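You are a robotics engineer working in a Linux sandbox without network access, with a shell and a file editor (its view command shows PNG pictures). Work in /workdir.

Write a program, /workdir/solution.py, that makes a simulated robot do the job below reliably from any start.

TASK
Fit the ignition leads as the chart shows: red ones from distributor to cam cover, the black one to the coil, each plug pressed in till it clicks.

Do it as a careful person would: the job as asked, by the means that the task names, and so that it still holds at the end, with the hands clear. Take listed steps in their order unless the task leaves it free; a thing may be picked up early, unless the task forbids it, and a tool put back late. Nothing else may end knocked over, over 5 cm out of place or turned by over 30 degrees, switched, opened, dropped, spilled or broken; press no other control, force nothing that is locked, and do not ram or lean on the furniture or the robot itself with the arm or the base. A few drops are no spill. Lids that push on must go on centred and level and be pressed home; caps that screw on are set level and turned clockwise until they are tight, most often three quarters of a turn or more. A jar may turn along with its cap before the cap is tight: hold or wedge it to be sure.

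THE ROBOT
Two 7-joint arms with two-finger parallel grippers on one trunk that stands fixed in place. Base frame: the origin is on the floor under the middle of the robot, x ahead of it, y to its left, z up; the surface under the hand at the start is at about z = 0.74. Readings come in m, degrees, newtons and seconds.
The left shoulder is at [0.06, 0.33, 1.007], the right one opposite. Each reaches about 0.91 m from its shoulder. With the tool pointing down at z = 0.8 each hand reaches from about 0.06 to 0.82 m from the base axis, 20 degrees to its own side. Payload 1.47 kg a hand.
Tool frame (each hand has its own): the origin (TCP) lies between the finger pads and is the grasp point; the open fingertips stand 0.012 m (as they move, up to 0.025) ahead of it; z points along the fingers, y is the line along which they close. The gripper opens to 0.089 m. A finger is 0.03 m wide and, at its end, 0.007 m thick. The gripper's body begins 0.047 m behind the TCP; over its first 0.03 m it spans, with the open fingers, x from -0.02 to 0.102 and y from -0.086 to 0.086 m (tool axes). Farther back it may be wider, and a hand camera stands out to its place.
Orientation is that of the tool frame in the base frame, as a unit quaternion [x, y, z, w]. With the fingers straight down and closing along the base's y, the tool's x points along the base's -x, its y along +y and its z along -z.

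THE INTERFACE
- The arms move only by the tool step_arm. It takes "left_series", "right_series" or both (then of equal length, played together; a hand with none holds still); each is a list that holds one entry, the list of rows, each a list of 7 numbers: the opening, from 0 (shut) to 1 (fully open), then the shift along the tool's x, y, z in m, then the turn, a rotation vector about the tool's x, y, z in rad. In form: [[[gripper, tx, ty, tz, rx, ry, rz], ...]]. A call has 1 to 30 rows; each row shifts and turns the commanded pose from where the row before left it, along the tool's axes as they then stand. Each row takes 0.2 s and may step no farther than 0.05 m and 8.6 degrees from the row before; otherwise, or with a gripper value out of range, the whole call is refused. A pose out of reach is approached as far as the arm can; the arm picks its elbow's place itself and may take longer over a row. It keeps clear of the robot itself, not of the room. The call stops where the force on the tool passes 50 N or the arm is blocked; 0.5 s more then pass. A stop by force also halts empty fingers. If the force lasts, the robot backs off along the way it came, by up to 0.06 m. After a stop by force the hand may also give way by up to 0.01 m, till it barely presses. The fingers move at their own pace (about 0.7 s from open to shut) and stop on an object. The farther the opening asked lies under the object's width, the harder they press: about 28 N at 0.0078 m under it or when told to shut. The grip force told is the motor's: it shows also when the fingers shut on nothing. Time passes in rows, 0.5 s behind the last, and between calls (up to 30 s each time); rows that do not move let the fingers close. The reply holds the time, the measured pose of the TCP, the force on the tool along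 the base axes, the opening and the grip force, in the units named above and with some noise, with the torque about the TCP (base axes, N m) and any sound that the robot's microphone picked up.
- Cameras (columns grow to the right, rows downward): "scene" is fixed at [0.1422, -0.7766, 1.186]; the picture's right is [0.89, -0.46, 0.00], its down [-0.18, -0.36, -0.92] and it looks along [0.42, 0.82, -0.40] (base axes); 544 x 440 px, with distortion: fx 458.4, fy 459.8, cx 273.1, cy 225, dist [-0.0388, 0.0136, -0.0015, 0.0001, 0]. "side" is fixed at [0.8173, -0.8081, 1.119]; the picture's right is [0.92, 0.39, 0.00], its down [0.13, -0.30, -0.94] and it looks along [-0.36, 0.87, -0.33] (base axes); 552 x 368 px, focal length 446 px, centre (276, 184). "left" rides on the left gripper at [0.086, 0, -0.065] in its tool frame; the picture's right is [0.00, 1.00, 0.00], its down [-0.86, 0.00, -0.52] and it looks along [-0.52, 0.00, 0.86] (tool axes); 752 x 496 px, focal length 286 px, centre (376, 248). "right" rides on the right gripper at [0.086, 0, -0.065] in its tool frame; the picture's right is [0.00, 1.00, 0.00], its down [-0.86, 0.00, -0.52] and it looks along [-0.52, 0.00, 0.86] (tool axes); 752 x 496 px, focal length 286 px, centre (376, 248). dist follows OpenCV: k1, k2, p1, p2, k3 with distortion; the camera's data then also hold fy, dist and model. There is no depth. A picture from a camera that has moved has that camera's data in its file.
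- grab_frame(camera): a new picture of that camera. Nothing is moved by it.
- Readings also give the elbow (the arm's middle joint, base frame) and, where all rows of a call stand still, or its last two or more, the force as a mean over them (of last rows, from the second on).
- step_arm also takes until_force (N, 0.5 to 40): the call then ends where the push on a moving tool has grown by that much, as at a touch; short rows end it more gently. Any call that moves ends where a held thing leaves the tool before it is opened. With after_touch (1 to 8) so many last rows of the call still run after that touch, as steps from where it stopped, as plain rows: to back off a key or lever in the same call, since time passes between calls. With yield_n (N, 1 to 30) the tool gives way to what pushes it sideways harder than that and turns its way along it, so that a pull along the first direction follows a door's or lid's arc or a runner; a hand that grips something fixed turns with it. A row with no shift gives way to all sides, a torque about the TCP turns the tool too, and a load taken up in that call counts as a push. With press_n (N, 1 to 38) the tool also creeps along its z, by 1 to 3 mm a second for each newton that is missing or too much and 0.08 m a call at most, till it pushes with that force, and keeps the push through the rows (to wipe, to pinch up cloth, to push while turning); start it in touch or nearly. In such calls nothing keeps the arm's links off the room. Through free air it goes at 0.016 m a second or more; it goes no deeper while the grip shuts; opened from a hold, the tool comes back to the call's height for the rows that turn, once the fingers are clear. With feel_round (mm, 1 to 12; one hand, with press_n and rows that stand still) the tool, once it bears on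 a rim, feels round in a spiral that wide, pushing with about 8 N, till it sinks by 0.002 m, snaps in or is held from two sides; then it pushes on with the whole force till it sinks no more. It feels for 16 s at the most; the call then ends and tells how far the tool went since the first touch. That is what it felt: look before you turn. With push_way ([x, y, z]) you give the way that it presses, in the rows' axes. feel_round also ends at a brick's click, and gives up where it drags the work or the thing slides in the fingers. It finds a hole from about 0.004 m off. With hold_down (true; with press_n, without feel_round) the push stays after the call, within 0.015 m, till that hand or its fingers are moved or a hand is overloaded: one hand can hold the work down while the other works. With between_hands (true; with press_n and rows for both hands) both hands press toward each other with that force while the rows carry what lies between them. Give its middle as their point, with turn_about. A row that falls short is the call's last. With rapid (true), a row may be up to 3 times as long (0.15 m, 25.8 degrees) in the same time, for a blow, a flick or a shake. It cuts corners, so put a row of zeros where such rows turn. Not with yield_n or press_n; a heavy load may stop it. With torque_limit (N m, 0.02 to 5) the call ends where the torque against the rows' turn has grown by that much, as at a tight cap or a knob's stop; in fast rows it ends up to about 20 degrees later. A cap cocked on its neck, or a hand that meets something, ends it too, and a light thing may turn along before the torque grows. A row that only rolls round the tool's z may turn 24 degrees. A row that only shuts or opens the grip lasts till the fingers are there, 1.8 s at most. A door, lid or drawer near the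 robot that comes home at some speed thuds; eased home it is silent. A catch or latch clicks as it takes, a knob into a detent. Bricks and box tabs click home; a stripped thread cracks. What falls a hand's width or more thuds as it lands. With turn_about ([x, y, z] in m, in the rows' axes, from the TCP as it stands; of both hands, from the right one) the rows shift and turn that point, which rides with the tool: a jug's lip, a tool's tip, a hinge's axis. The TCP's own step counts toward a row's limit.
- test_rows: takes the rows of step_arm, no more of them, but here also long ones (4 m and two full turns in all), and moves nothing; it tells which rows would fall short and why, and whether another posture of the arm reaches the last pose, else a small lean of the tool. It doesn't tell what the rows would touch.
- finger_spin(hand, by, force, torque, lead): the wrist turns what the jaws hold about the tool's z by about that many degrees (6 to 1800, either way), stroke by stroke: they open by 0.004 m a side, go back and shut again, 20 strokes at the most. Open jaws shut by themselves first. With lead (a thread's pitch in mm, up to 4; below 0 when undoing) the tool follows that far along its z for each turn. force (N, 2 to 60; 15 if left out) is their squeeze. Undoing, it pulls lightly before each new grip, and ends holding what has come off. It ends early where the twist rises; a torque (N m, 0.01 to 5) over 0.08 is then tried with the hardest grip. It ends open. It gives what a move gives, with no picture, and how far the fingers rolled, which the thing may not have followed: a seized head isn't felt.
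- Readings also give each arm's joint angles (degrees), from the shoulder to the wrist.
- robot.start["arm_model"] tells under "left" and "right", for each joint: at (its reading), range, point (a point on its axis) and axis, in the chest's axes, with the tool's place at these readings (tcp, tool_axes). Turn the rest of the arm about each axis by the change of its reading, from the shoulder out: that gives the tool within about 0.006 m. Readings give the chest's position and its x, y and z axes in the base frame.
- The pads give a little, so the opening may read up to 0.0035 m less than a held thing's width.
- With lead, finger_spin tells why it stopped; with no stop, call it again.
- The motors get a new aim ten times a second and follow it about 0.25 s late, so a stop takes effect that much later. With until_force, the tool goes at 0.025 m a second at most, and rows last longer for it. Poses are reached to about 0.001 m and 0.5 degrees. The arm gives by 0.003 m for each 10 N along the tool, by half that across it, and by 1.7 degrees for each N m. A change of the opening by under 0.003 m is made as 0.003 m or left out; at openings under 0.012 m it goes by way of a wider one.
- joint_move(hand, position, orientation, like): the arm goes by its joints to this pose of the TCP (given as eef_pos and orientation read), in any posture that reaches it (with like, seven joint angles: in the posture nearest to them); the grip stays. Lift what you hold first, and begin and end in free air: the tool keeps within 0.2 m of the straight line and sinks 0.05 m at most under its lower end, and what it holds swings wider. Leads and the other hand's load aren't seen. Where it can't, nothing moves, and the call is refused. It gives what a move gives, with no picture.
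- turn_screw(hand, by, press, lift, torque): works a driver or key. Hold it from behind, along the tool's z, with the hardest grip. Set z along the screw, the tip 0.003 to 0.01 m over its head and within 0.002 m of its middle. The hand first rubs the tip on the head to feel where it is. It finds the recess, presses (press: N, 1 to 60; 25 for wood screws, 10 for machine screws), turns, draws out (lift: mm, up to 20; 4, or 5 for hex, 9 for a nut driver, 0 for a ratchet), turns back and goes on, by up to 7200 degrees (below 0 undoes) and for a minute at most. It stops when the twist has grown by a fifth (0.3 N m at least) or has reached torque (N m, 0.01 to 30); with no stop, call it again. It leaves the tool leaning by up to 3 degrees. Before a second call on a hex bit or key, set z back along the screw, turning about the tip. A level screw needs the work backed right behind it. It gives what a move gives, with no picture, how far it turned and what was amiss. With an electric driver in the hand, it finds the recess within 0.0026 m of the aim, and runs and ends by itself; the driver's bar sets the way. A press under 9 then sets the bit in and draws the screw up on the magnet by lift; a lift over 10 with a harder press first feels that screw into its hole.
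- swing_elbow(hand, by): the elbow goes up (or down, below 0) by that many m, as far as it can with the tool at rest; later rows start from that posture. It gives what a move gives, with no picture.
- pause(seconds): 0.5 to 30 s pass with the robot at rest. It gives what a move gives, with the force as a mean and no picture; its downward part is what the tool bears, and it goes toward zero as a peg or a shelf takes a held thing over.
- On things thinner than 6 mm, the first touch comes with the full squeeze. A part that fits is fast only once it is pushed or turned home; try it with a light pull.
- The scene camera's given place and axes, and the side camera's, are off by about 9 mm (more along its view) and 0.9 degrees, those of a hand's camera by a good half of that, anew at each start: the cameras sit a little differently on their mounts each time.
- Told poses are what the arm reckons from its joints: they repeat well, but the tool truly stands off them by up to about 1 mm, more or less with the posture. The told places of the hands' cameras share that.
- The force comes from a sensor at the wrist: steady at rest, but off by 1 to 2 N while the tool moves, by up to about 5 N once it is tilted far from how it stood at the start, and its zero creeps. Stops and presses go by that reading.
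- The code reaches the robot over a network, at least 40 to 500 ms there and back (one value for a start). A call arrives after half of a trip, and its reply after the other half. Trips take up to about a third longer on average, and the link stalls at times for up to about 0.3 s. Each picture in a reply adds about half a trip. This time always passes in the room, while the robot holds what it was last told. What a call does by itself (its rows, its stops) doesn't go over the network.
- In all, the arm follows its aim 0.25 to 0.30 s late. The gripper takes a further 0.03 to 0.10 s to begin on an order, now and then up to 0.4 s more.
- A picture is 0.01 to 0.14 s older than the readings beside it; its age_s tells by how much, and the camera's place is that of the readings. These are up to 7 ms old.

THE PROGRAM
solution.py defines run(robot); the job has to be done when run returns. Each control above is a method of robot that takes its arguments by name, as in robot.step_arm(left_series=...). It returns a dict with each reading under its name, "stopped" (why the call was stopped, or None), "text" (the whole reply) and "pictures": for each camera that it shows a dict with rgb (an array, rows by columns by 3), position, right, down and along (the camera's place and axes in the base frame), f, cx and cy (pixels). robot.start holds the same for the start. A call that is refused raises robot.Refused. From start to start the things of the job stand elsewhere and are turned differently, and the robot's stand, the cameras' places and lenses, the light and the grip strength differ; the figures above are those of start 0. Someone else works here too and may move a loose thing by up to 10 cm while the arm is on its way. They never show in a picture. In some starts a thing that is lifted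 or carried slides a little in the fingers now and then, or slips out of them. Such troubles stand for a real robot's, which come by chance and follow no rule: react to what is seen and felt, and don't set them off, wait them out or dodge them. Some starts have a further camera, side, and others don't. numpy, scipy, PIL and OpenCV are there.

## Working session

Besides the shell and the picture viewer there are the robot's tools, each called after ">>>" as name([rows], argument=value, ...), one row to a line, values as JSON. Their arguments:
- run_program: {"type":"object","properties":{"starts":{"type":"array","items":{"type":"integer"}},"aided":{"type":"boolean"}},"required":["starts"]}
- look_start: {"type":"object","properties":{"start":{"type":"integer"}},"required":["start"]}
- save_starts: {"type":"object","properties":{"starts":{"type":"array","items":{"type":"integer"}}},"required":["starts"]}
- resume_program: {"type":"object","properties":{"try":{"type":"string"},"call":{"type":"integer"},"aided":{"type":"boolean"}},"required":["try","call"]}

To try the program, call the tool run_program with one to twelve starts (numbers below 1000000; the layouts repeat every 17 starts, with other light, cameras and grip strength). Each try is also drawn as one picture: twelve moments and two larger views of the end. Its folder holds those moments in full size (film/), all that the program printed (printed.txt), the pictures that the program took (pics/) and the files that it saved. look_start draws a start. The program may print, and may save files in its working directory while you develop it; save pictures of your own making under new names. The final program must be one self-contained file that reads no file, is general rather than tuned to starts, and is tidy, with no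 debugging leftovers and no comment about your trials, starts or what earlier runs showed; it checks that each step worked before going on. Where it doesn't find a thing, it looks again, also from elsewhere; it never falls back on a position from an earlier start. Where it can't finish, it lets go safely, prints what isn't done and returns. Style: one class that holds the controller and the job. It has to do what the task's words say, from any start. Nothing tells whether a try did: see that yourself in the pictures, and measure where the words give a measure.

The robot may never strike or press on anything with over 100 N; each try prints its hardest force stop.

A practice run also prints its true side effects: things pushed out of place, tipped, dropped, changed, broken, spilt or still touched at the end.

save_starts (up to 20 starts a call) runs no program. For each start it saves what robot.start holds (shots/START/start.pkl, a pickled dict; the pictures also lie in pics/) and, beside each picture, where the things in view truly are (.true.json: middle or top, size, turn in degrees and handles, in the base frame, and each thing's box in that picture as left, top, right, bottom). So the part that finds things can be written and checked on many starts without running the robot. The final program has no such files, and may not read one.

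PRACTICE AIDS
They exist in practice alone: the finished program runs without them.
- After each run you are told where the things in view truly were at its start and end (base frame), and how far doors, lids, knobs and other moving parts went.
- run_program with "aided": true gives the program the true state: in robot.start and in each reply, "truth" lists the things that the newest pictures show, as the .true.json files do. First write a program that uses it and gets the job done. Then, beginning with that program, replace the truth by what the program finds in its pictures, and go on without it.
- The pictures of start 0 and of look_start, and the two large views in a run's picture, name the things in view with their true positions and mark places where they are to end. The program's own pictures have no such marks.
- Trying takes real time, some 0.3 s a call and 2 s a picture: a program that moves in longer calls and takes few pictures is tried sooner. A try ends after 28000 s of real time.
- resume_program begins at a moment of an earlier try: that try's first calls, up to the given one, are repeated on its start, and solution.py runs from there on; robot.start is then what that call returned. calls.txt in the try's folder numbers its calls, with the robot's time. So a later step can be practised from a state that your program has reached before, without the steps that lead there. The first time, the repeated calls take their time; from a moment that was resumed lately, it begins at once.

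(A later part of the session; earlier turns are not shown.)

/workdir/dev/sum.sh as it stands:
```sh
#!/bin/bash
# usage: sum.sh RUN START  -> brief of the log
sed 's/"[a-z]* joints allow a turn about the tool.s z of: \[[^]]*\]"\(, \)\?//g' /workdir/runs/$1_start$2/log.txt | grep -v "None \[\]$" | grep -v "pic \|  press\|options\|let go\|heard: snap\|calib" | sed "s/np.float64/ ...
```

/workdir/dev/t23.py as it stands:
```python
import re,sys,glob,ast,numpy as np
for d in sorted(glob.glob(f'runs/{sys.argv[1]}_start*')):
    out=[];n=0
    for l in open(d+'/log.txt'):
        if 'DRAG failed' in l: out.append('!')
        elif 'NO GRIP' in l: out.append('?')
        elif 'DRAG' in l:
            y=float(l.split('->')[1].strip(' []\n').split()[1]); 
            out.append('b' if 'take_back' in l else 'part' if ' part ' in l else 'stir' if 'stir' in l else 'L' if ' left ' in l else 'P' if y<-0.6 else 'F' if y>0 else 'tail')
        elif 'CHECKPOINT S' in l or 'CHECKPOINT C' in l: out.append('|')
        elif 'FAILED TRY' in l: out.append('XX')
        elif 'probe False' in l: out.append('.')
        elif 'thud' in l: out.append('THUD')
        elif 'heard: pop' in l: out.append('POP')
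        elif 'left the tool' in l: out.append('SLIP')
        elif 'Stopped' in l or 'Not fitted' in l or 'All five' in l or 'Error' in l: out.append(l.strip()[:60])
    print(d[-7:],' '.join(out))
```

>>> run_program(starts=[51,52,55,57,58,61,62,64,65,66,67,75], aided=true)

```text
start 51: the program ran to its end; ended at 962 s after 838 calls; force stops 0; side effects: none; picture: runs/019_start51/film.png
truly, at the start (base frame, m): red ignition lead middle [0.649, -0.08, 0.755]; red plug middle [0.743, 0.207, 0.749], turned 164.0 degrees; red plug middle [0.575, -0.374, 0.748], turned -12.0 degrees; red ignition lead middle [0.547, 0.122, 0.744]; red plug middle [0.521, 0.424, 0.748], turned -2.0 degrees; red plug middle [0.572, -0.18, 0.748], turned 2.0 degrees; red ignition lead middle [0.532, 0.038, 0.744]; red plug middle [0.5, 0.339, 0.748], turned -141.0 degrees; red plug middle [0.562, -0.263, 0.748], turned -2.0 degrees; red ignition lead middle [0.634, 0.027, 0.744]; red plug middle [0.641, 0.329, 0.748], turned 175.0 degrees; red plug middle [0.632, -0.277, 0.748], turned 0.0 degrees; black ignition lead middle [0.705, -0.1, 0.744]; black plug middle [0.688, 0.072, 0.748], turned -174.0 degrees; black plug middle [0.724, -0.272, 0.748], turned 4.0 degrees
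truly, at the end (base frame, m): red ignition lead middle [0.426, 0.025, 1.003]; red plug middle [0.428, 0.13, 0.851], turned -164.0 degrees; red plug middle [0.442, -0.083, 0.851], turned -14.0 degrees; red ignition lead middle [0.407, 0.043, 0.988]; red plug middle [0.428, 0.21, 0.851], turned -163.0 degrees; red plug middle [0.398, -0.127, 0.851], turned -16.0 degrees; red ignition lead middle [0.431, -0.042, 1.004]; red plug middle [0.428, 0.05, 0.851], turned -168.0 degrees; red plug middle [0.442, -0.127, 0.851], turned -18.0 degrees; red ignition lead middle [0.405, 0.103, 0.981]; red plug middle [0.428, 0.29, 0.851], turned -164.0 degrees; red plug middle [0.398, -0.083, 0.851], turned -18.0 degrees; black ignition lead middle [0.426, -0.174, 0.939]; black plug middle [0.42, -0.104, 0.851], turned 15.0 degrees; black plug middle [0.42, -0.245, 0.851], turned 149.0 degrees

start 52: the program ran to its end; ended at 1051 s after 856 calls; force stops 0; side effects: none; picture: runs/019_start52/film.png
truly, at the start (base frame, m): red ignition lead middle [0.471, -0.025, 0.748]; red plug middle [0.469, 0.277, 0.748], turned 1.0 degrees; red plug middle [0.483, -0.328, 0.748], turned -175.0 degrees; red ignition lead middle [0.472, 0.099, 0.748]; red plug middle [0.528, 0.395, 0.748], turned 166.0 degrees; red plug middle [0.436, -0.202, 0.748], turned -10.0 degrees; red ignition lead middle [0.547, -0.045, 0.744]; red plug middle [0.562, 0.258, 0.748], turned -158.0 degrees; red plug middle [0.532, -0.348, 0.748], turned -10.0 degrees; red ignition lead middle [0.654, 0.032, 0.745]; red plug middle [0.653, 0.334, 0.748], turned 0.0 degrees; red plug middle [0.644, -0.272, 0.748], turned 176.0 degrees; black ignition lead middle [0.616, -0.05, 0.744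]; black plug middle [0.628, 0.123, 0.748], turned -166.0 degrees; black plug middle [0.606, -0.222, 0.748], turned -159.0 degrees
truly, at the end (base frame, m): red ignition lead middle [0.382, -0.034, 1.006]; red plug middle [0.378, 0.05, 0.851], turned -167.0 degrees; red plug middle [0.391, -0.127, 0.851], turned -17.0 degrees; red ignition lead middle [0.376, 0.027, 1.003]; red plug middle [0.378, 0.13, 0.851], turned -166.0 degrees; red plug middle [0.392, -0.083, 0.851], turned -18.0 degrees; red ignition lead middle [0.355, 0.041, 0.988]; red plug middle [0.378, 0.21, 0.851], turned -163.0 degrees; red plug middle [0.348, -0.127, 0.851], turned -21.0 degrees; red ignition lead middle [0.355, 0.103, 0.981]; red plug middle [0.378, 0.29, 0.851], turned -164.0 degrees; red plug middle [0.348, -0.083, 0.851], turned -20.0 degrees; black ignition lead middle [0.365, -0.173, 0.941]; black plug middle [0.37, -0.105, 0.851], turned -150.0 degrees; black plug middle [0.37, -0.244, 0.851], turned -49.0 degrees; ignition chart middle [0.747, -0.017, 0.904], turned -93.0 degrees

start 55: the program ran to its end; ended at 968 s after 781 calls; force stops 0; side effects: none; picture: runs/019_start55/film.png
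truly, at the start (base frame, m): red ignition lead middle [0.512, 0.058, 0.744]; red plug middle [0.503, 0.361, 0.748], turned -2.0 degrees; red plug middle [0.521, -0.245, 0.748], turned -1.0 degrees; red ignition lead middle [0.556, 0.089, 0.744]; red plug middle [0.538, 0.391, 0.748], turned -4.0 degrees; red plug middle [0.572, -0.214, 0.748], turned 0.0 degrees; red ignition lead middle [0.633, -0.027, 0.746]; red plug middle [0.752, 0.247, 0.748], turned 155.0 degrees; red plug middle [0.575, -0.323, 0.748], turned -8.0 degrees; red ignition lead middle [0.676, 0.051, 0.744]; red plug middle [0.639, 0.35, 0.748], turned -167.0 degrees; red plug middle [0.702, -0.25, 0.748], turned -173.0 degrees; black ignition lead middle [0.735, -0.108, 0.748]; black plug middle [0.695, 0.06, 0.748], turned -167.0 degrees; black plug middle [0.792, -0.271, 0.748], turned 20.0 degrees; ignition chart middle [0.824, 0.011, 0.904], turned -100.0 degrees
truly, at the end (base frame, m): red ignition lead middle [0.43, -0.034, 1.006]; red plug middle [0.428, 0.05, 0.851], turned -165.0 degrees; red plug middle [0.442, -0.127, 0.851], turned -16.0 degrees; red ignition lead middle [0.407, 0.043, 0.988]; red plug middle [0.428, 0.21, 0.851], turned -167.0 degrees; red plug middle [0.398, -0.127, 0.851], turned -13.0 degrees; red ignition lead middle [0.424, 0.02, 1.002]; red plug middle [0.428, 0.131, 0.851], turned -166.0 degrees; red plug middle [0.442, -0.083, 0.851], turned -18.0 degrees; red ignition lead middle [0.406, 0.103, 0.981]; red plug middle [0.428, 0.29, 0.851], turned -166.0 degrees; red plug middle [0.398, -0.083, 0.851], turned -18.0 degrees; black ignition lead middle [0.414, -0.174, 0.941]; black plug middle [0.42, -0.105, 0.851], turned -150.0 degrees; black plug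 middle [0.42, -0.245, 0.851], turned -45.0 degrees; ignition chart middle [0.824, 0.011, 0.904], turned -100.0 degrees

start 57: the program ran to its end; ended at 1474 s after 960 calls; force stops 0; side effects: none; picture: runs/019_start57/film.png
truly, at the start (base frame, m): red ignition lead middle [0.54, -0.087, 0.746]; red plug middle [0.561, 0.213, 0.748], turned -177.0 degrees; red plug middle [0.486, -0.384, 0.748], turned -14.0 degrees; red ignition lead middle [0.555, 0.016, 0.749]; red plug middle [0.549, 0.317, 0.748], turned -6.0 degrees; red plug middle [0.546, -0.285, 0.748], turned -6.0 degrees; red ignition lead middle [0.571, 0.134, 0.751]; red plug middle [0.591, 0.435, 0.748], turned -5.0 degrees; red plug middle [0.585, -0.166, 0.749], turned -166.0 degrees; red ignition lead middle [0.783, -0.042, 0.745]; red plug middle [0.814, 0.259, 0.748], turned -7.0 degrees; red plug middle [0.753, -0.344, 0.748], turned 175.0 degrees; black ignition lead middle [0.722, -0.09, 0.744]; black plug middle [0.753, 0.08, 0.748], turned 180.0 degrees; black plug middle [0.691, -0.261, 0.748], turned -165.0 degrees
truly, at the end (base frame, m): red ignition lead middle [0.482, -0.032, 1.006]; red plug middle [0.478, 0.05, 0.851], turned -165.0 degrees; red plug middle [0.492, -0.127, 0.851], turned -5.0 degrees; red ignition lead middle [0.476, 0.025, 1.001]; red plug middle [0.478, 0.131, 0.851], turned -164.0 degrees; red plug middle [0.492, -0.083, 0.851], turned -20.0 degrees; red ignition lead middle [0.46, 0.045, 0.989]; red plug middle [0.478, 0.21, 0.851], turned 12.0 degrees; red plug middle [0.448, -0.126, 0.851], turned 172.0 degrees; red ignition lead middle [0.455, 0.103, 0.981]; red plug middle [0.478, 0.29, 0.851], turned -162.0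 degrees; red plug middle [0.448, -0.083, 0.851], turned -22.0 degrees; black ignition lead middle [0.465, -0.174, 0.941]; black plug middle [0.47, -0.105, 0.851], turned -150.0 degrees; black plug middle [0.47, -0.245, 0.851], turned -45.0 degrees

start 58: the program ran to its end; ended at 931 s after 807 calls; force stops 0; side effects: none; picture: runs/019_start58/film.png
truly, at the start (base frame, m): red ignition lead middle [0.554, -0.046, 0.744]; red plug middle [0.517, 0.254, 0.748], turned 5.0 degrees; red plug middle [0.583, -0.348, 0.748], turned -173.0 degrees; red ignition lead middle [0.494, 0.115, 0.744]; red plug middle [0.491, 0.418, 0.748], turned -7.0 degrees; red plug middle [0.496, -0.188, 0.748], turned -3.0 degrees; red ignition lead middle [0.6, 0.031, 0.744]; red plug middle [0.59, 0.333, 0.748], turned -179.0 degrees; red plug middle [0.652, -0.265, 0.748], turned -161.0 degrees; red ignition lead middle [0.551, 0.057, 0.746]; red plug middle [0.549, 0.36, 0.748], turned -180.0 degrees; red plug middle [0.545, -0.247, 0.748], turned -3.0 degrees; black ignition lead middle [0.683, -0.063, 0.744]; black plug middle [0.676, 0.109, 0.748], turned -167.0 degrees; black plug middle [0.691, -0.236, 0.748], turned -152.0 degrees
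truly, at the end (base frame, m): red ignition lead middle [0.428, 0.024, 1.003]; red plug middle [0.428, 0.13, 0.851], turned -165.0 degrees; red plug middle [0.442, -0.083, 0.851], turned -14.0 degrees; red ignition lead middle [0.407, 0.043, 0.988]; red plug middle [0.428, 0.21, 0.851], turned -167.0 degrees; red plug middle [0.398, -0.127, 0.851], turned -14.0 degrees; red ignition lead middle [0.405, 0.103, 0.98]; red plug middle [0.428, 0.29, 0.851], turned -166.0 degrees; red plug middle [0.398, -0.083, 0.851], turned -17.0 degrees; red ignition lead middle [0.434, -0.044, 1.006]; red plug middle [0.428, 0.05, 0.851], turned -161.0 degrees; red plug middle [0.442, -0.127, 0.851], turned -23.0 degrees; black ignition lead middle [0.415, -0.174, 0.941]; black plug middle [0.42, -0.105, 0.851], turned -150.0 degrees; black plug middle [0.42, -0.245, 0.851], turned -46.0 degrees; ignition chart middle [0.786, 0.037, 0.904], turned -90.0 degrees

start 61: the program ran to its end; ended at 1055 s after 872 calls; force stops 0; side effects: none; picture: runs/019_start61/film.png
truly, at the start (base frame, m): red ignition lead middle [0.398, 0.098, 0.744]; red plug middle [0.404, 0.401, 0.748], turned -5.0 degrees; red plug middle [0.392, -0.205, 0.748], turned -4.0 degrees; red ignition lead middle [0.469, 0.065, 0.744]; red plug middle [0.468, 0.368, 0.748], turned -6.0 degrees; red plug middle [0.469, -0.238, 0.748], turned -3.0 degrees; red ignition lead middle [0.547, 0.038, 0.744]; red plug middle [0.565, 0.34, 0.748], turned -178.0 degrees; red plug middle [0.527, -0.264, 0.748], turned -11.0 degrees; red ignition lead middle [0.611, 0.061, 0.744]; red plug middle [0.606, 0.363, 0.748], turned -1.0 degrees; red plug middle [0.608, -0.242, 0.748], turned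 -179.0 degrees; black ignition lead middle [0.579, -0.043, 0.744]; black plug middle [0.571, 0.13, 0.748], turned -172.0 degrees; black plug middle [0.571, -0.216, 0.748], turned -23.0 degrees; ignition chart middle [0.773, 0.076, 0.904], turned -100.0 degrees
truly, at the end (base frame, m): red ignition lead middle [0.326, 0.127, 1.004]; red plug middle [0.341, 0.017, 0.851], turned -12.0 degrees; red ignition lead middle [0.331, 0.064, 1.004]; red plug middle [0.328, 0.15, 0.851], turned -166.0 degrees; red plug middle [0.342, -0.027, 0.851], turned -16.0 degrees; red ignition lead middle [0.306, 0.141, 0.988]; red plug middle [0.328, 0.31, 0.851], turned -163.0 degrees; red plug middle [0.298, -0.027, 0.851], turned -20.0 degrees; red ignition lead middle [0.306, 0.204, 0.981]; red plug middle [0.328, 0.39, 0.851], turned -165.0 degrees; red plug middle [0.298, 0.017, 0.851], turned -16.0 degrees; black ignition lead middle [0.316, -0.075, 0.941]; black plug middle [0.32, -0.005, 0.851], turned -151.0 degrees; black plug middle [0.32, -0.145, 0.851], turned -43.0 degrees

start 62: the program ran to its end; ended at 1047 s after 838 calls; force stops 0; side effects: none; picture: runs/019_start62/film.png
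truly, at the start (base frame, m): red ignition lead middle [0.516, 0.024, 0.747]; red plug middle [0.527, 0.324, 0.761], turned 134.0 degrees; red plug middle [0.475, -0.275, 0.748], turned -10.0 degrees; red ignition lead middle [0.53, 0.142, 0.748]; red plug middle [0.501, 0.442, 0.749], turned -167.0 degrees; red plug middle [0.56, -0.159, 0.748], turned 8.0 degrees; red ignition lead middle [0.602, -0.036, 0.745]; red plug middle [0.693, 0.249, 0.75], turned -120.0 degrees; red plug middle [0.553, -0.334, 0.748], turned -13.0 degrees; red ignition lead middle [0.661, 0.108, 0.744]; red plug middle [0.679, 0.41, 0.748], turned -7.0 degrees; red plug middle [0.626, -0.193, 0.748], turned -9.0 degrees; black ignition lead middle [0.675, -0.117, 0.744]; black plug middle [0.718, 0.05, 0.748], turned -163.0 degrees; black plug middle [0.632, -0.285, 0.748], turned -174.0 degrees
truly, at the end (base frame, m): red ignition lead middle [0.432, -0.034, 1.006]; red plug middle [0.428, 0.05, 0.851], turned -163.0 degrees; red plug middle [0.441, -0.127, 0.851], turned -9.0 degrees; red ignition lead middle [0.426, 0.024, 1.002]; red plug middle [0.428, 0.13, 0.851], turned -162.0 degrees; red plug middle [0.442, -0.084, 0.851], turned -24.0 degrees; red ignition lead middle [0.405, 0.041, 0.988]; red plug middle [0.428, 0.21, 0.851], turned -166.0 degrees; red plug middle [0.398, -0.127, 0.851], turned -16.0 degrees; red ignition lead middle [0.406, 0.103, 0.981]; red plug middle [0.428, 0.29, 0.851], turned -164.0 degrees; red plug middle [0.398, -0.083, 0.851], turned -18.0 degrees; black ignition lead middle [0.416, -0.175, 0.941]; black plug middle [0.42, -0.105, 0.851], turned -147.0 degrees; black plug middle [0.42, -0.245, 0.851], turned -46.0 degrees

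start 64: the program ran to its end; ended at 984 s after 800 calls; force stops 0; side effects: none; picture: runs/019_start64/film.png
truly, at the start (base frame, m): red ignition lead middle [0.481, -0.011, 0.745]; red plug middle [0.464, 0.291, 0.749], turned -89.0 degrees; red plug middle [0.522, -0.311, 0.749], turned -72.0 degrees; red ignition lead middle [0.501, 0.084, 0.744]; red plug middle [0.483, 0.387, 0.748], turned -178.0 degrees; red plug middle [0.518, -0.218, 0.748], turned 3.0 degrees; red ignition lead middle [0.472, 0.189, 0.748]; red plug middle [0.471, 0.489, 0.748], turned -178.0 degrees; red plug middle [0.425, -0.108, 0.748], turned -16.0 degrees; red ignition lead middle [0.625, 0.021, 0.744]; red plug middle [0.582, 0.321, 0.748], turned -172.0 degrees; red plug middle [0.678, -0.277, 0.748], turned 6.0 degrees; black ignition lead middle [0.634, 0.025, 0.748]; black plug middle [0.616, 0.196, 0.748], turned 8.0 degrees; black plug middle [0.633, -0.148, 0.749], turned -177.0 degrees; ignition chart middle [0.736, 0.194, 0.904], turned -90.0 degrees
truly, at the end (base frame, m): red ignition lead middle [0.387, 0.008, 1.005]; red plug middle [0.378, 0.1, 0.851], turned 14.0 degrees; red plug middle [0.392, -0.077, 0.851], turned 174.0 degrees; red ignition lead middle [0.354, 0.093, 0.988]; red plug middle [0.378, 0.26, 0.851], turned -163.0 degrees; red plug middle [0.348, -0.077, 0.851], turned -19.0 degrees; red ignition lead middle [0.378, 0.071, 1.002]; red plug middle [0.378, 0.18, 0.851], turned -162.0 degrees; red plug middle [0.392, -0.033, 0.851], turned -20.0 degrees; red ignition lead middle [0.355, 0.154, 0.981]; red plug middle [0.378, 0.34, 0.851], turned -162.0 degrees; red plug middle [0.348, -0.033, 0.851], turned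 -25.0 degrees; black ignition lead middle [0.366, -0.125, 0.941]; black plug middle [0.37, -0.055, 0.851], turned -149.0 degrees; black plug middle [0.37, -0.195, 0.851], turned -44.0 degrees; ignition chart middle [0.736, 0.194, 0.904], turned -90.0 degrees

start 65: the program ran to its end; ended at 1463 s after 1213 calls; force stops 0; side effects: none; picture: runs/019_start65/film.png
truly, at the start (base frame, m): red ignition lead middle [0.457, -0.074, 0.744]; red plug middle [0.421, 0.227, 0.748], turned 5.0 degrees; red plug middle [0.493, -0.374, 0.748], turned -168.0 degrees; red ignition lead middle [0.399, 0.096, 0.744]; red plug middle [0.386, 0.399, 0.748], turned -172.0 degrees; red plug middle [0.403, -0.207, 0.748], turned -178.0 degrees; red ignition lead middle [0.597, -0.066, 0.744]; red plug middle [0.56, 0.232, 0.748], turned 14.0 degrees; red plug middle [0.589, -0.367, 0.748], turned 177.0 degrees; red ignition lead middle [0.558, 0.079, 0.75]; red plug middle [0.509, 0.374, 0.748], turned 178.0 degrees; red plug middle [0.65, -0.209, 0.749], turned -31.0 degrees; black ignition lead middle [0.534, -0.119, 0.749]; black plug middle [0.645, 0.013, 0.749], turned -40.0 degrees; black plug middle [0.409, -0.239, 0.748], turned 132.0 degrees; ignition chart middle [0.741, 0.055, 0.904], turned -96.0 degrees
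truly, at the end (base frame, m): red ignition lead middle [0.331, -0.035, 1.006]; red plug middle [0.327, 0.05, 0.852], turned -161.0 degrees; red plug middle [0.342, -0.127, 0.851], turned -17.0 degrees; red ignition lead middle [0.307, 0.043, 0.988]; red plug middle [0.328, 0.21, 0.851], turned -163.0 degrees; red plug middle [0.298, -0.127, 0.851], turned -20.0 degrees; red ignition lead middle [0.324, 0.021, 1.002]; red plug middle [0.328, 0.13, 0.851], turned -164.0 degrees; red plug middle [0.342, -0.083, 0.851], turned -17.0 degrees; red ignition lead middle [0.31, 0.105, 0.981]; red plug middle [0.328, 0.29, 0.851], turned 15.0 degrees; red plug middle [0.298, -0.083, 0.851], turned 167.0 degrees; black ignition lead middle [0.315, -0.175, 0.941]; black plug middle [0.32, -0.245, 0.851], turned 153.0 degrees; black plug middle [0.32, -0.105, 0.851], turned 11.0 degrees; ignition chart middle [0.741, 0.055, 0.904], turned -96.0 degrees

start 66: the program ran to its end; ended at 988 s after 812 calls; force stops 0; side effects: none; picture: runs/019_start66/film.png
truly, at the start (base frame, m): red ignition lead middle [0.529, 0.111, 0.744]; red plug middle [0.535, 0.414, 0.748], turned 4.0 degrees; red plug middle [0.504, -0.19, 0.748], turned 174.0 degrees; red ignition lead middle [0.497, 0.183, 0.744]; red plug middle [0.519, 0.485, 0.748], turned 166.0 degrees; red plug middle [0.486, -0.12, 0.748], turned -1.0 degrees; red ignition lead middle [0.686, -0.005, 0.744]; red plug middle [0.637, 0.293, 0.748], turned 8.0 degrees; red plug middle [0.719, -0.306, 0.748], turned -173.0 degrees; red ignition lead middle [0.604, 0.065, 0.744]; red plug middle [0.628, 0.367, 0.748], turned -170.0 degrees; red plug middle [0.58, -0.237, 0.748], turned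 -146.0 degrees; black ignition lead middle [0.669, 0.047, 0.748]; black plug middle [0.696, 0.218, 0.748], turned -14.0 degrees; black plug middle [0.648, -0.125, 0.748], turned 177.0 degrees
truly, at the end (base frame, m): red ignition lead middle [0.429, 0.017, 1.006]; red plug middle [0.428, 0.1, 0.851], turned -165.0 degrees; red plug middle [0.441, -0.077, 0.851], turned -14.0 degrees; red ignition lead middle [0.407, 0.092, 0.988]; red plug middle [0.428, 0.26, 0.851], turned -166.0 degrees; red plug middle [0.398, -0.077, 0.851], turned -13.0 degrees; red ignition lead middle [0.406, 0.154, 0.98]; red plug middle [0.428, 0.34, 0.851], turned -163.0 degrees; red plug middle [0.398, -0.033, 0.851], turned -20.0 degrees; red ignition lead middle [0.424, 0.068, 1.003]; red plug middle [0.442, -0.034, 0.851], turned -20.0 degrees; black ignition lead middle [0.417, -0.125, 0.941]; black plug middle [0.42, -0.055, 0.851], turned -150.0 degrees; black plug middle [0.42, -0.195, 0.851], turned -46.0 degrees; ignition chart middle [0.84, -0.038, 0.904], turned -76.0 degrees

start 67: the program ran to its end; ended at 1243 s after 1009 calls; force stops 0; side effects: none; picture: runs/019_start67/film.png
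truly, at the start (base frame, m): red ignition lead middle [0.551, -0.049, 0.746]; red plug middle [0.546, -0.351, 0.748], turned 175.0 degrees; red ignition lead middle [0.543, 0.025, 0.749]; red plug middle [0.562, 0.327, 0.749], turned -13.0 degrees; red plug middle [0.528, -0.278, 0.748], turned 179.0 degrees; red ignition lead middle [0.619, -0.071, 0.744]; red plug middle [0.599, 0.23, 0.748], turned -169.0 degrees; red plug middle [0.604, -0.373, 0.748], turned 177.0 degrees; red ignition lead middle [0.658, 0.08, 0.744]; red plug middle [0.637, 0.382, 0.748], turned -169.0 degrees; red plug middle [0.674, -0.222, 0.748], turned -174.0 degrees; black ignition lead middle [0.703, -0.151, 0.744]; black plug middle [0.715, 0.022, 0.748], turned -174.0 degrees; black plug middle [0.693, -0.324, 0.748], turned -158.0 degrees
truly, at the end (base frame, m): red ignition lead middle [0.486, -0.034, 1.006]; red plug middle [0.478, 0.05, 0.851], turned -151.0 degrees; red plug middle [0.492, -0.127, 0.851], turned -16.0 degrees; red ignition lead middle [0.478, 0.027, 1.002]; red plug middle [0.492, -0.083, 0.851], turned -17.0 degrees; red ignition lead middle [0.456, 0.041, 0.988]; red plug middle [0.478, 0.21, 0.851], turned -164.0 degrees; red plug middle [0.448, -0.127, 0.851], turned -22.0 degrees; red ignition lead middle [0.457, 0.102, 0.981]; red plug middle [0.478, 0.29, 0.851], turned -157.0 degrees; red plug middle [0.448, -0.083, 0.851], turned -23.0 degrees; black ignition lead middle [0.467, -0.174, 0.941]; black plug middle [0.47, -0.105, 0.851], turned -142.0 degrees; black plug middle [0.47, -0.245, 0.851], turned -43.0 degrees; ignition chart middle [0.908, 0.032, 0.904], turned -102.0 degrees

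start 75: the program ran to its end; ended at 1148 s after 798 calls; force stops 0; side effects: none; picture: runs/019_start75/film.png
truly, at the start (base frame, m): red ignition lead middle [0.554, -0.046, 0.744]; red plug middle [0.517, 0.254, 0.748], turned 5.0 degrees; red plug middle [0.583, -0.348, 0.748], turned -173.0 degrees; red ignition lead middle [0.494, 0.115, 0.744]; red plug middle [0.491, 0.418, 0.748], turned -7.0 degrees; red plug middle [0.496, -0.188, 0.748], turned -3.0 degrees; red ignition lead middle [0.6, 0.031, 0.744]; red plug middle [0.59, 0.333, 0.748], turned -179.0 degrees; red plug middle [0.652, -0.265, 0.748], turned -161.0 degrees; red ignition lead middle [0.551, 0.057, 0.746]; red plug middle [0.549, 0.36, 0.748], turned -180.0 degrees; red plug middle [0.545, -0.247, 0.748], turned -3.0 degrees; black ignition lead middle [0.683, -0.063, 0.744]; black plug middle [0.676, 0.109, 0.748], turned -167.0 degrees; black plug middle [0.691, -0.236, 0.748], turned -152.0 degrees
truly, at the end (base frame, m): red ignition lead middle [0.378, 0.027, 0.974]; red plug middle [0.428, 0.13, 0.851], turned -164.0 degrees; red plug middle [0.442, -0.083, 0.851], turned -16.0 degrees; red ignition lead middle [0.431, -0.035, 1.005]; red plug middle [0.428, 0.05, 0.851], turned -163.0 degrees; red plug middle [0.442, -0.127, 0.851], turned -18.0 degrees; red ignition lead middle [0.37, 0.099, 0.972]; red plug middle [0.428, 0.29, 0.851], turned -163.0 degrees; red plug middle [0.398, -0.082, 0.851], turned -24.0 degrees; red ignition lead middle [0.409, 0.039, 0.988]; red plug middle [0.428, 0.21, 0.851], turned -167.0 degrees; red plug middle [0.398, -0.127, 0.851], turned -19.0 degrees; black ignition lead middle [0.416, -0.174, 0.941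]; black plug middle [0.42, -0.105, 0.851], turned -151.0 degrees; black plug middle [0.42, -0.245, 0.851], turned -46.0 degrees; ignition chart middle [0.786, 0.037, 0.904], turned -90.0 degrees
```

```bash
cd /workdir; python3 dev/t23.py 019; grep -l "leant\|blocked" runs/019_*/log.txt; grep -h "\] step_arm\|\] joint_move\|REFUSED" runs/019_*/log.txt | grep -v "snap" | cut -c1-260 | head -40
```

```text
start51 P P P b P P . . | F L | F L | F L | F L . | All five leads are fitted.
start52 P b b b P P P tail L | F L | F L | F L | F L | All five leads are fitted.
start55 P P P P b | F L | F L | F L | F L | All five leads are fitted.
start57 P b b ! b ! b ! b ! b b P b P P L | F L | F L tail L | F L | F L | All five leads are fitted.
start58 P b P P P P | F L | F L | F L | F L | All five leads are fitted.
start61 P P P P P P L tail L | F L | F L | F L | F L | All five leads are fitted.
start62 P b b b b P P P P | F L | F L | F L | F L | All five leads are fitted.
start64 P P P P L | F L | F L | F L | F L | All five leads are fitted.
start65 P b ! b ! b P P b b b P ! P ! stir stir P ! P ! stir P ! P SLIP ! stir L P b . | F L . | F L | F L | F L . . . . . | All five leads are fitted.
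start66 P P P P P L | F L | F L | F L | F L | All five leads are fitted.
start67 P b SLIP ! b ! b SLIP ! b SLIP b b b b SLIP ! b P P P . | F L . . | F L tail L | F L | F L | All five leads are fitted.
start75 P P P b P P | F L | F L | F L | F L | All five leads are fitted.
   [56 t=77.8] step_arm None ['right hand out of reach, approached as far as the arm can: row 1 (row 1: joint 7 at its end (1 is at the shoulder); short by 0.026 m and 1.0 degrees)']
   [343 t=458.6] step_arm None ['left hand out of reach, approached as far as the arm can: row 23 (row 23: the arm would meet the other arm; short by 0.011 m and 1.0 degrees)']
   [344 t=459.4] step_arm None ['left hand out of reach, approached as far as the arm can: row 1 (row 1: the arm would meet the other arm; short by 0.004 m and 0.0 degrees)']
   [346 t=461.3] step_arm None ['left hand out of reach, approached as far as the arm can: row 2 (row 2: the arm would meet the other arm; short by 0.023 m and 0.0 degrees)']
   [455 t=605.9] step_arm stopped in row 3 (right hand): the held thing left the tool; the commanded pose is now the measured one ['stopped in row 3 (right hand): the held thing left the tool; the commanded pose is now the measured one']
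   [50 t=78.0] step_arm stopped in row 1 (left hand): the held thing left the tool; the commanded pose is now the measured one ['stopped in row 1 (left hand): the held thing left the tool; the commanded pose is now the measured one']
   [84 t=123.3] step_arm stopped in row 1 (left hand): the held thing left the tool; the commanded pose is now the measured one ['stopped in row 1 (left hand): the held thing left the tool; the commanded pose is now the measured one']
   [107 t=153.2] step_arm stopped in row 5 (left hand): the held thing left the tool; the commanded pose is now the measured one ['stopped in row 5 (left hand): the held thing left the tool; the commanded pose is now the measured one']
   [182 t=268.0] step_arm stopped in row 1 (left hand): the held thing left the tool; the commanded pose is now the measured one ['stopped in row 1 (left hand): the held thing left the tool; the commanded pose is now the measured one']
```

```bash
cd /workdir; dev/sum.sh 019 67 190 | head -75
```

```text
[24 t=44] CHECKPOINT survey calls 24
[28 t=46] scan [(b,0.69,-0.33,-96),(r,0.61,-0.38,-90),(r,0.6,0.24,102),(r,0.64,0.4,96),(r,0.56,0.34,78),(r,0.55,0.26,96),(r,0.55,-0.36,-102),(r,0.68,-0.23,-84),(r,0.53,-0.29,-90),(b,0.72,0.0
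[28 t=46] DRAG park lay_out right red [ 0.55 -0.36] -> [ 0.4  -1.16]
[31 t=54] approach right red [ 0.5453 -0.3627] moved 0
[36 t=60] take right True [ 0.5483 -0.3425  0.7678] dz 2.1 open 0.027 lift 0.0 lean 40 cost 0.8 -> 0.0161
[37 t=60]   watch [ 0.55 -0.34] [(r,0.6,0.24,102),(r,0.64,0.4,96),(r,0.56,0.34,84),(r,0.55,0.26,96),(b,0.72,0.03,84)]
[39 t=62]   watch [ 0.56 -0.43] [(r,0.6,0.24,102),(r,0.56,0.25,84),(r,0.64,0.4,96),(r,0.55,0.18,102),(b,0.72,0.03,84)]
[41 t=65]   watch [ 0.56 -0.54] [(r,0.6,0.24,102),(r,0.64,0.4,96),(r,0.57,0.14,84),(r,0.55,0.07,108),(b,0.72,0.03,84)]
[41 t=65] DRAG take_back pull_free left red [0.57 0.14] -> [0.59 0.27]
[44 t=70] approach left red [0.5694 0.1449] moved 1
[49 t=77] take left True [0.5774 0.1305 0.7731] dz 4.7 open 0.035 lift 0.0 lean 28 cost 2.44 -> 0.0124
   [50 t=78.0] step_arm stopped in row 1 (left hand): the held thing left the tool; the commanded pose is now the measured one [stopped in row 1 (left hand): the held thing left the tool; th
[53 t=81] DRAG failed
[57 t=87]   watch [ 0.56 -0.54] [(r,0.6,0.24,102),(r,0.64,0.4,102),(r,0.57,0.15,90),(r,0.55,0.07,108),(b,0.72,0.03,84)]
[57 t=87] DRAG take_back pull_free left red [0.57 0.15] -> [0.59 0.27]
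[60 t=92] approach left red [0.566 0.147] moved 2
[70 t=104] take left False [0.5768 0.1239 0.7731] dz 0.0 open 0.035 lift 0.0 lean 28 cost 3.14 -> 0.0348
[70 t=104] DRAG failed
[73 t=109]   watch [ 0.56 -0.54] [(r,0.6,0.24,102),(r,0.64,0.4,96),(r,0.56,0.15,90),(r,0.55,0.07,108),(b,0.72,0.03,84)]
[73 t=109] DRAG take_back pull_free left red [0.56 0.15] -> [0.59 0.27]
[76 t=114] approach left red [0.56  0.147] moved 1
   [84 t=123.3] step_arm stopped in row 1 (left hand): the held thing left the tool; the commanded pose is now the measured one [stopped in row 1 (left hand): the held thing left the tool; t
[86 t=125] take left False [0.5741 0.1325 0.7703] dz 0.0 open 0.027 lift 0.0 lean 30 cost 4.17 -> 0.0268
[86 t=125] DRAG failed
[89 t=129]   watch [ 0.56 -0.54] [(r,0.6,0.24,102),(r,0.64,0.4,96),(r,0.56,0.15,90),(r,0.55,0.07,102),(b,0.72,0.03,84)]
[89 t=129] DRAG take_back pull_free left red [0.56 0.15] -> [0.59 0.27]
[98 t=139] approach left red [0.558 0.147] moved 1
[106 t=148] take left True [0.5687 0.1644 0.7675] dz 1.4 open 0.0125 lift 0.0 lean 30 cost 4.77 -> 0.0072
   [107 t=153.2] step_arm stopped in row 5 (left hand): the held thing left the tool; the commanded pose is now the measured one [stopped in row 5 (left hand): the held thing left the tool; 
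[110 t=157]   laid [0.58 0.23]
[114 t=163]   watch [ 0.52 -0.65] [(r,0.6,0.24,102),(r,0.64,0.4,96),(r,0.58,0.09,84),(b,0.72,0.03,84),(r,0.54,-0.05,108)]
[114 t=163] DRAG take_back pull_free left red [0.58 0.09] -> [0.59 0.22]
[117 t=167] approach left red [0.5774 0.0949] moved 1
[125 t=177] take left True [0.5861 0.0764 0.7724] dz 1.2 open 0.027 lift 0.0 lean 28 cost 2.0 -> 0.0161
[129 t=187]   laid [0.59 0.22]
[132 t=191]   watch [ 0.52 -0.65] [(r,0.6,0.24,102),(r,0.64,0.4,96),(r,0.58,0.22,90),(b,0.72,0.03,84),(r,0.55,-0.05,102)]
[134 t=193]   watch [ 0.48 -0.77] [(r,0.6,0.24,102),(r,0.64,0.4,96),(r,0.58,0.1,84),(b,0.72,0.03,84)]
[134 t=193] DRAG take_back pull_free left red [0.58 0.1 ] -> [0.59 0.22]
[138 t=199] approach left red [0.5834 0.0969] moved 2
[143 t=206] take left True [0.5842 0.0826 0.7672] dz 2.7 open 0.035 lift 0.0 lean 40 cost 1.44 -> 0.0163
[147 t=216]   laid [0.59 0.22]
[151 t=222]   watch [ 0.48 -0.77] [(r,0.6,0.24,102),(r,0.59,0.22,90),(r,0.64,0.4,96),(b,0.72,0.03,84),(r,0.53,-0.17,96)]
[153 t=224]   watch [ 0.45 -0.89] [(r,0.6,0.24,102),(r,0.64,0.4,96),(r,0.58,0.1,84),(b,0.72,0.03,84)]
[153 t=224] DRAG take_back pull_free left red [0.58 0.1 ] -> [0.59 0.23]
[156 t=229] approach left red [0.5774 0.1009] moved 1
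[161 t=236] take left True [0.5843 0.082  0.7724] dz 1.9 open 0.027 lift 0.0 lean 28 cost 2.0 -> 0.0161
[165 t=246]   laid [0.59 0.23]
[168 t=250]   watch [ 0.45 -0.89] [(r,0.6,0.24,102),(r,0.58,0.22,90),(r,0.64,0.4,96),(b,0.72,0.03,84)]
[170 t=252]   watch [ 0.42 -1.  ] [(r,0.6,0.24,102),(r,0.64,0.4,96),(r,0.58,0.11,84),(b,0.72,0.03,84)]
[170 t=252] DRAG take_back pull_free left red [0.58 0.11] -> [0.59 0.24]
[173 t=257] approach left red [0.5814 0.1109] moved 1
[181 t=267] take left True [0.5849 0.0831 0.7731] dz 2.9 open 0.035 lift 0.0 lean 28 cost 2.64 -> 0.0137
   [182 t=268.0] step_arm stopped in row 1 (left hand): the held thing left the tool; the commanded pose is now the measured one [stopped in row 1 (left hand): the held thing left the tool; 
[185 t=271] DRAG failed
[188 t=275]   watch [ 0.42 -1.  ] [(r,0.6,0.24,102),(r,0.64,0.4,96),(r,0.59,0.11,72),(b,0.72,0.03,84)]
[188 t=275] DRAG take_back pull_free left red [0.59 0.11] -> [0.59 0.24]
[197 t=286] approach left red [0.5861 0.1124] moved 1
[205 t=296] take left True [0.5886 0.0905 0.7728] dz 1.3 open 0.027 lift 0.0 lean 44 cost 2.67 -> 0.0161
[209 t=306]   laid [0.59 0.24]
[212 t=310]   watch [ 0.42 -1.  ] [(r,0.6,0.24,102),(r,0.58,0.24,90),(r,0.64,0.4,96),(b,0.72,0.03,84)]
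[214 t=312]   watch [ 0.4 -1.1] [(r,0.6,0.24,102),(r,0.58,0.24,90),(r,0.64,0.4,96),(b,0.72,0.03,84)]
[217 t=316]   laid [ 0.41 -1.12]
[223 t=323] scan [(b,0.69,-0.33,-96),(r,0.6,-0.38,-96),(r,0.6,0.24,102),(r,0.58,0.24,90),(r,0.64,0.4,96),(r,0.68,-0.23,-84),(r,0.51,-0.39,-102),(r,0.48,-0.5,78),(b,0.72,0.03,84)]
[223 t=323] DRAG park lay_out right red [ 0.51 -0.39] -> [ 0.51 -1.06]
[226 t=329] approach right red [ 0.5133 -0.3867] moved 1
[231 t=335] take right True [ 0.5164 -0.3674  0.7678] dz 2.2 open 0.027 lift 0.0 lean 40 cost 0.0 -> 0.0163
[232 t=335]   watch [ 0.52 -0.37] [(r,0.6,0.24,102),(r,0.58,0.24,90),(r,0.64,0.4,96),(b,0.72,0.03,84)]
[234 t=337]   watch [ 0.55 -0.45] [(r,0.6,0.24,102),(r,0.64,0.4,96),(r,0.58,0.15,84),(b,0.72,0.03,84)]
[236 t=339]   watch [ 0.56 -0.56] [(r,0.6,0.24,102),(r,0.64,0.4,96),(b,0.72,0.03,84),(r,0.57,0.04,90)]
[238 t=341]   watch [ 0.54 -0.69] [(r,0.6,0.24,102),(r,0.64,0.4,96),(b,0.72,0.03,84),(r,0.57,-0.08,84)]
[240 t=343]   watch [ 0.52 -0.81] [(r,0.6,0.24,102),(r,0.64,0.4,96),(b,0.72,0.03,84)]
[242 t=345]   watch [ 0.5  -0.93] [(r,0.6,0.24,102),(r,0.64,0.4,96),(b,0.72,0.03,84)]
[244 t=347]   watch [ 0.51 -1.04] [(r,0.6,0.24,102),(r,0.64,0.4,96),(b,0.72,0.03,84)]
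[247 t=351]   laid [ 0.51 -1.06]
[253 t=356] scan [(b,0.69,-0.33,-96),(r,0.6,-0.38,-96),(r,0.6,0.24,102),(r,0.64,0.4,96),(r,0.53,-0.44,84),(r,0.68,-0.23,-84),(r,0.48,-0.5,84),(b,0.72,0.03,84)]
```

```bash
cd /workdir; dev/sum.sh 019 65 210 | grep -v "watch\|approach" | head -110
```

```text
[24 t=42] CHECKPOINT survey calls 24
[28 t=44] scan [(r,0.5,-0.38,-78),(r,0.59,-0.38,-96),(r,0.56,0.24,102),(r,0.51,0.39,90),(r,0.42,0.24,102),(b,0.4,-0.24,-138),(r,0.39,0.41,102),(r,0.65,-0.22,-78),(r,0.4,-0.22,-84),(b,0.65,0.02,54)]
[28 t=44] DRAG park lay_out right red [ 0.5  -0.38] -> [ 0.27 -1.16]
[39 t=59] take right True [ 0.4914 -0.3639  0.7678] dz 2.3 open 0.027 lift 0.0 lean 40 cost 0.0 -> 0.0164
[50 t=70] DRAG take_back pull_free left black [ 0.61 -0.03] -> [0.61 0.1 ]
[63 t=85] DRAG failed
[67 t=90] DRAG take_back pull_free left black [ 0.62 -0.03] -> [0.62 0.1 ]
[78 t=106] take left False [ 0.6012 -0.0481  0.7678] dz 0.0 open 0.027 lift 0.0 lean 40 cost 2.93 -> 0.0273
[78 t=106] DRAG failed
[82 t=111] DRAG take_back pull_free left black [ 0.62 -0.03] -> [0.62 0.1 ]
[104 t=143] take left True [ 0.6011 -0.039   0.7693] dz 3.2 open 0.043 lift 0.0 lean 56 cost 3.36 -> 0.0185
[108 t=152]   laid [0.62 0.1 ]
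[120 t=167]   laid [ 0.27 -1.16]
[126 t=172] scan [(r,0.59,-0.39,-96),(r,0.56,0.23,96),(r,0.48,0.39,96),(b,0.51,-0.24,-108),(r,0.62,-0.22,-66),(r,0.4,-0.56,72),(b,0.62,0.1,72),(r,0.39,0.41,96),(r,0.4,-0.22,-90)]
[126 t=172] DRAG park lay_out right red [ 0.4  -0.22] -> [ 0.34 -1.1 ]
[135 t=186] take right True [ 0.4041 -0.1977  0.7672] dz 3.2 open 0.035 lift 0.0 lean 40 cost 0.44 -> 0.0164
[155 t=206]   laid [ 0.34 -1.1 ]
[161 t=211] scan [(r,0.59,-0.39,-96),(r,0.56,0.23,96),(r,0.48,0.39,96),(b,0.51,-0.24,-108),(r,0.38,-0.48,84),(r,0.62,-0.22,-66),(r,0.4,-0.56,72),(b,0.62,0.1,72)]
[161 t=211] DRAG park lay_out right red [ 0.59 -0.39] -> [ 0.4  -1.04]
[172 t=226] take right True [ 0.5901 -0.3712  0.7678] dz 2.3 open 0.027 lift 0.0 lean 40 cost 0.0 -> 0.0164
[177 t=230] DRAG take_back pull_free left black [0.62 0.05] -> [0.62 0.17]
[186 t=242] take left True [0.6197 0.053  0.7667] dz 3.0 open 0.024 lift 0.0 lean 10 cost 1.8 -> 0.0161
[190 t=252]   laid [0.62 0.17]
[197 t=260] DRAG take_back pull_free left red [0.49 0.24] -> [0.49 0.36]
[205 t=272] take left True [0.4936 0.2235 0.7678] dz 2.3 open 0.027 lift 0.0 lean 40 cost 0.0 -> 0.0161
[209 t=281]   laid [0.49 0.36]
[212 t=286] DRAG take_back pull_free left black [0.61 0.01] -> [0.61 0.13]
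[223 t=299] take left True [ 0.6062 -0.0071  0.7667] dz 4.8 open 0.035 lift 0.0 lean 20 cost 1.28 -> 0.0164
[227 t=309]   laid [0.61 0.13]
[237 t=320]   laid [ 0.4  -1.03]
[243 t=326] scan [(r,0.48,-0.42,78),(r,0.49,0.36,90),(r,0.56,-0.26,-90),(r,0.38,-0.48,84),(b,0.62,0.13,72),(b,0.54,-0.22,-96),(r,0.4,-0.56,72)]
[243 t=326] DRAG park lay_out right black [ 0.54 -0.22] -> [ 0.59 -0.78]
[252 t=335] DRAG failed
[264 t=351] scan [(b,0.54,-0.23,-96),(r,0.48,-0.42,78),(r,0.56,-0.27,-90),(r,0.49,0.36,90),(r,0.4,-1.04,-90),(r,0.38,-0.48,84),(b,0.62,0.13,72),(r,0.4,-0.56,72),(r,0.33,-1.11,-96),(r,0.27,-1.18,-84)]
[264 t=351] DRAG park lay_out right black [ 0.54 -0.23] -> [ 0.59 -0.78]
[272 t=362] take right False [ 0.5355 -0.2377  0.7646] dz 0.0 open 0.0125 lift 0.0 lean 0 cost 2.39 -> 0.0123
[272 t=362] DRAG failed
[284 t=377] scan [(b,0.54,-0.22,-96),(r,0.48,-0.42,78),(r,0.56,-0.27,-90),(r,0.49,0.36,90),(r,0.4,-1.04,-84),(r,0.38,-0.48,84),(b,0.62,0.13,72),(r,0.4,-0.56,72),(r,0.33,-1.11,-96),(r,0.27,-1.18,-84)]
[284 t=377] DRAG drag_best stir left black [0.62 0.13] -> [ 0.56 -0.19]
[296 t=393] take left True [0.6103 0.1126 0.7678] dz 3.4 open 0.027 lift 0.0 lean 40 cost 0.0 -> 0.0161
[300 t=403]   laid [ 0.56 -0.19]
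[308 t=414] scan [(r,0.48,-0.42,78),(r,0.5,0.35,78),(r,0.38,-0.47,90),(r,0.4,-0.56,72),(r,0.38,-0.26,-102),(b,0.59,0.03,42)]
[319 t=425] scan [(r,0.48,-0.42,78),(r,0.38,-0.27,-108),(r,0.5,0.35,78),(r,0.4,-1.04,-84),(r,0.38,-0.47,90),(b,0.59,0.05,48),(r,0.4,-0.56,72),(r,0.33,-1.11,-96),(r,0.27,-1.18,-84)]
[331 t=439] scan [(r,0.48,-0.42,78),(r,0.38,-0.27,-108),(r,0.5,0.35,78),(r,0.4,-1.04,-84),(r,0.38,-0.47,90),(r,0.4,-0.56,72),(b,0.59,0.05,48),(r,0.33,-1.11,-96),(r,0.27,-1.18,-90)]
[331 t=439] DRAG drag_best stir left black [0.59 0.05] -> [ 0.56 -0.27]
[342 t=452] take left True [0.5807 0.0256 0.7674] dz 3.9 open 0.027 lift 0.0 lean 20 cost 0.33 -> 0.0164
[346 t=461]   laid [ 0.56 -0.24]
[354 t=471] scan [(r,0.48,-0.42,78),(r,0.5,0.35,78),(r,0.38,-0.47,90),(r,0.4,-0.56,72),(r,0.39,-0.26,-102),(b,0.36,-0.27,-108),(b,0.65,-0.07,24)]
[354 t=471] DRAG park lay_out right black [ 0.36 -0.27] -> [ 0.59 -0.78]
[365 t=485] take right False [ 0.3773 -0.2574  0.7727] dz 0.0 open 0.021 lift 0.0 lean 48 cost 6.73 -> 0.0217
[365 t=485] DRAG failed
[377 t=500] scan [(r,0.48,-0.42,78),(r,0.39,-0.27,-102),(r,0.5,0.35,78),(r,0.4,-1.04,-84),(b,0.65,-0.07,12),(r,0.38,-0.47,90),(r,0.4,-0.56,72),(r,0.33,-1.11,-96),(b,0.36,-0.26,-108),(r,0.27,-1.18,-90)]
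[377 t=500] DRAG park lay_out right black [ 0.36 -0.26] -> [ 0.59 -0.78]
[381 t=507] DRAG failed
[394 t=524] scan [(r,0.48,-0.42,78),(r,0.39,-0.27,-102),(r,0.5,0.35,78),(r,0.4,-1.04,-84),(b,0.65,-0.07,18),(r,0.38,-0.48,84),(r,0.4,-0.56,72),(r,0.33,-1.11,-96),(b,0.36,-0.26,-114),(r,0.27,-1.18,-90)]
[394 t=524] DRAG drag_best stir right black [ 0.65 -0.07] -> [ 0.56 -0.39]
[406 t=542] take right True [ 0.6233 -0.0764  0.7709] dz 2.7 open 0.035 lift 0.0 lean 41 cost 1.98 -> 0.0161
[410 t=550]   laid [ 0.56 -0.39]
[416 t=557] scan [(r,0.48,-0.42,78),(r,0.49,0.33,84),(r,0.44,-0.29,-90),(b,0.63,-0.28,-12),(r,0.38,-0.47,90),(r,0.4,-0.56,72),(b,0.28,-0.32,-156)]
[416 t=557] DRAG park lay_out right black [ 0.28 -0.32] -> [ 0.59 -0.78]
[429 t=575] take right False [ 0.3051 -0.3162  0.7749] dz 0.0 open 0.035 lift 0.0 lean 36 cost 3.28 -> 0.0347
[429 t=575] DRAG failed
[441 t=589] scan [(r,0.48,-0.42,78),(r,0.49,0.32,78),(r,0.44,-0.31,-90),(r,0.4,-1.04,-84),(b,0.63,-0.27,-6),(r,0.38,-0.47,90),(r,0.4,-0.56,72),(r,0.33,-1.11,-96),(b,0.27,-0.31,-162),(r,0.27,-1.18,-90)]
[441 t=589] DRAG park lay_out right black [ 0.27 -0.31] -> [ 0.59 -0.78]
[453 t=604] take right True [ 0.2982 -0.3117  0.7731] dz 3.3 open 0.035 lift 0.0 lean 28 cost 2.94 -> 0.0164
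   [455 t=605.9] step_arm stopped in row 3 (right hand): the held thing left the tool; the commanded pose is now the measured one [stopped in row 3 (right hand): the held thing left the tool; the commanded pose
[458 t=610] DRAG failed
[470 t=625] scan [(r,0.48,-0.42,78),(r,0.44,-0.31,-90),(r,0.49,0.32,78),(r,0.4,-1.04,-90),(b,0.64,-0.26,0),(r,0.38,-0.47,90),(r,0.4,-0.56,72),(r,0.33,-1.11,-96),(b,0.27,-0.31,-168),(r,0.27,-1.18,-90)]
[470 t=625] DRAG drag_best stir right black [ 0.64 -0.26] -> [ 0.59 -0.78]
[481 t=640] take right True [ 0.6111 -0.2601  0.7678] dz 2.0 open 0.027 lift 0.0 lean 40 cost 0.0 -> 0.0161
[485 t=650]   laid [ 0.59 -0.73]
[492 t=656] scan [(b,0.53,-0.38,108),(r,0.58,-0.55,-78),(r,0.57,-0.56,-24),(r,0.38,-0.48,84),(r,0.39,-0.56,78),(r,0.47,0.07,96),(b,0.59,-0.74,-90)]
[492 t=656] DRAG lay_out take_both_ends left red [0.47 0.07] -> [0.5  0.34]
[503 t=670] take left True [0.4749 0.0544 0.7678] dz 2.9 open 0.027 lift 0.0 lean 40 cost 0.0 -> 0.0161
[507 t=677]   laid [0.5  0.34]
[514 t=684] scan [(r,0.55,-0.48,42),(r,0.5,0.34,90),(r,0.54,-0.28,-90),(b,0.61,-0.55,-78),(r,0.38,-0.48,84),(r,0.4,-0.56,72),(b,0.52,-0.19,102)]
[514 t=684] DRAG park lay_out right black [ 0.61 -0.55] -> [ 0.59 -0.78]
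[525 t=698] take right True [ 0.6003 -0.5335  0.7678] dz 1.8 open 0.027 lift 0.0 lean 40 cost 0.0 -> 0.0164
[528 t=700] DRAG take_back pull_free left red [0.5  0.25] -> [0.5  0.36]
[536 t=711] take left True [0.5033 0.2325 0.7678] dz 2.9 open 0.027 lift 0.0 lean 40 cost 0.0 -> 0.0161
[540 t=720]   laid [0.5  0.36]
[550 t=731]   laid [ 0.59 -0.78]
[556 t=737] scan [(b,0.6,-0.41,90),(r,0.5,0.36,90),(r,0.55,-0.27,-78),(r,0.59,-0.58,0),(r,0.38,-0.47,90),(r,0.4,-0.56,72),(b,0.61,-0.79,-90)]
[565 t=748] tilt left [0.5    0.3561 0.7496] -2.7 91 3
[570 t=754] take left True [0.5006 0.3254 0.7659] dz 2.1 open 0.03 lift 0.0 lean 57 cost 0.0 -> 0.0164
[581 t=768] tilt right [ 0.5436 -0.2339  0.7508] -4.6 -84 3
[586 t=774] take right True [ 0.5404 -0.203   0.7659] dz 1.5 open 0.03 lift 0.0 lean 57 cost 0.0 -> 0.0164
[587 t=774] CHECKPOINT both0 calls 587
[592 t=784] seat T1
[609 t=798] probe True depth 13.4
[609 t=798] seat S1
[616 t=804] probe False depth 0.4
[633 t=819] probe True depth 12.9
[639 t=828] CHECKPOINT S1 calls 639
[643 t=829] scan [(b,0.6,-0.41,90),(r,0.38,-0.47,90),(r,0.59,-0.58,0),(r,0.4,-0.56,72),(b,0.61,-0.79,-90)]
[643 t=829] DRAG drag_best lay_out right red [ 0.38 -0.47] -> [0.5  0.07]
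[651 t=841] take right True [ 0.3741 -0.4946  0.7678] dz 1.2 open 0.027 lift 0.0 lean 40 cost 0.0 -> 0.0161
[655 t=850]   laid [0.5  0.07]
[661 t=856] scan [(b,0.6,-0.41,90),(r,0.59,-0.58,0),(r,0.4,-0.56,-102),(r,0.38,-0.56,78),(r,0.5,0.07,90),(b,0.61,-0.79,-90)]
[661 t=856] DRAG lay_out take_both_ends left red [0.5  0.07] -> [0.5  0.34]
[672 t=870] take left True [0.4978 0.0465 0.7674] dz 3.3 open 0.027 lift 0.0 lean 20 cost 1.07 -> 0.0164
[676 t=876]   laid [0.5  0.34]
[683 t=884] scan [(b,0.6,-0.41,90),(r,0.5,0.34,90),(r,0.44,-0.29,-96),(r,0.59,-0.58,0),(r,0.38,-0.55,78),(b,0.61,-0.79,-90)]
[692 t=895] tilt left [0.4995 0.3365 0.7479] 0.3 89 3
[700 t=903] take left True [0.4988 0.3066 0.766 ] dz 2.3 open 0.03 lift 0.0 lean 57 cost 0.0 -> 0.0164
[709 t=915] tilt right [ 0.4459 -0.259   0.7488] 3.9 -97 2
[717 t=924] take right True [ 0.4493 -0.2304  0.7667] dz 1.5 open 0.03 lift 0.0 lean 53 cost 0.0 -> 0.0164
[718 t=924] CHECKPOINT both1 calls 718
[723 t=932] seat T2
[743 t=949] probe True depth 13.6
```

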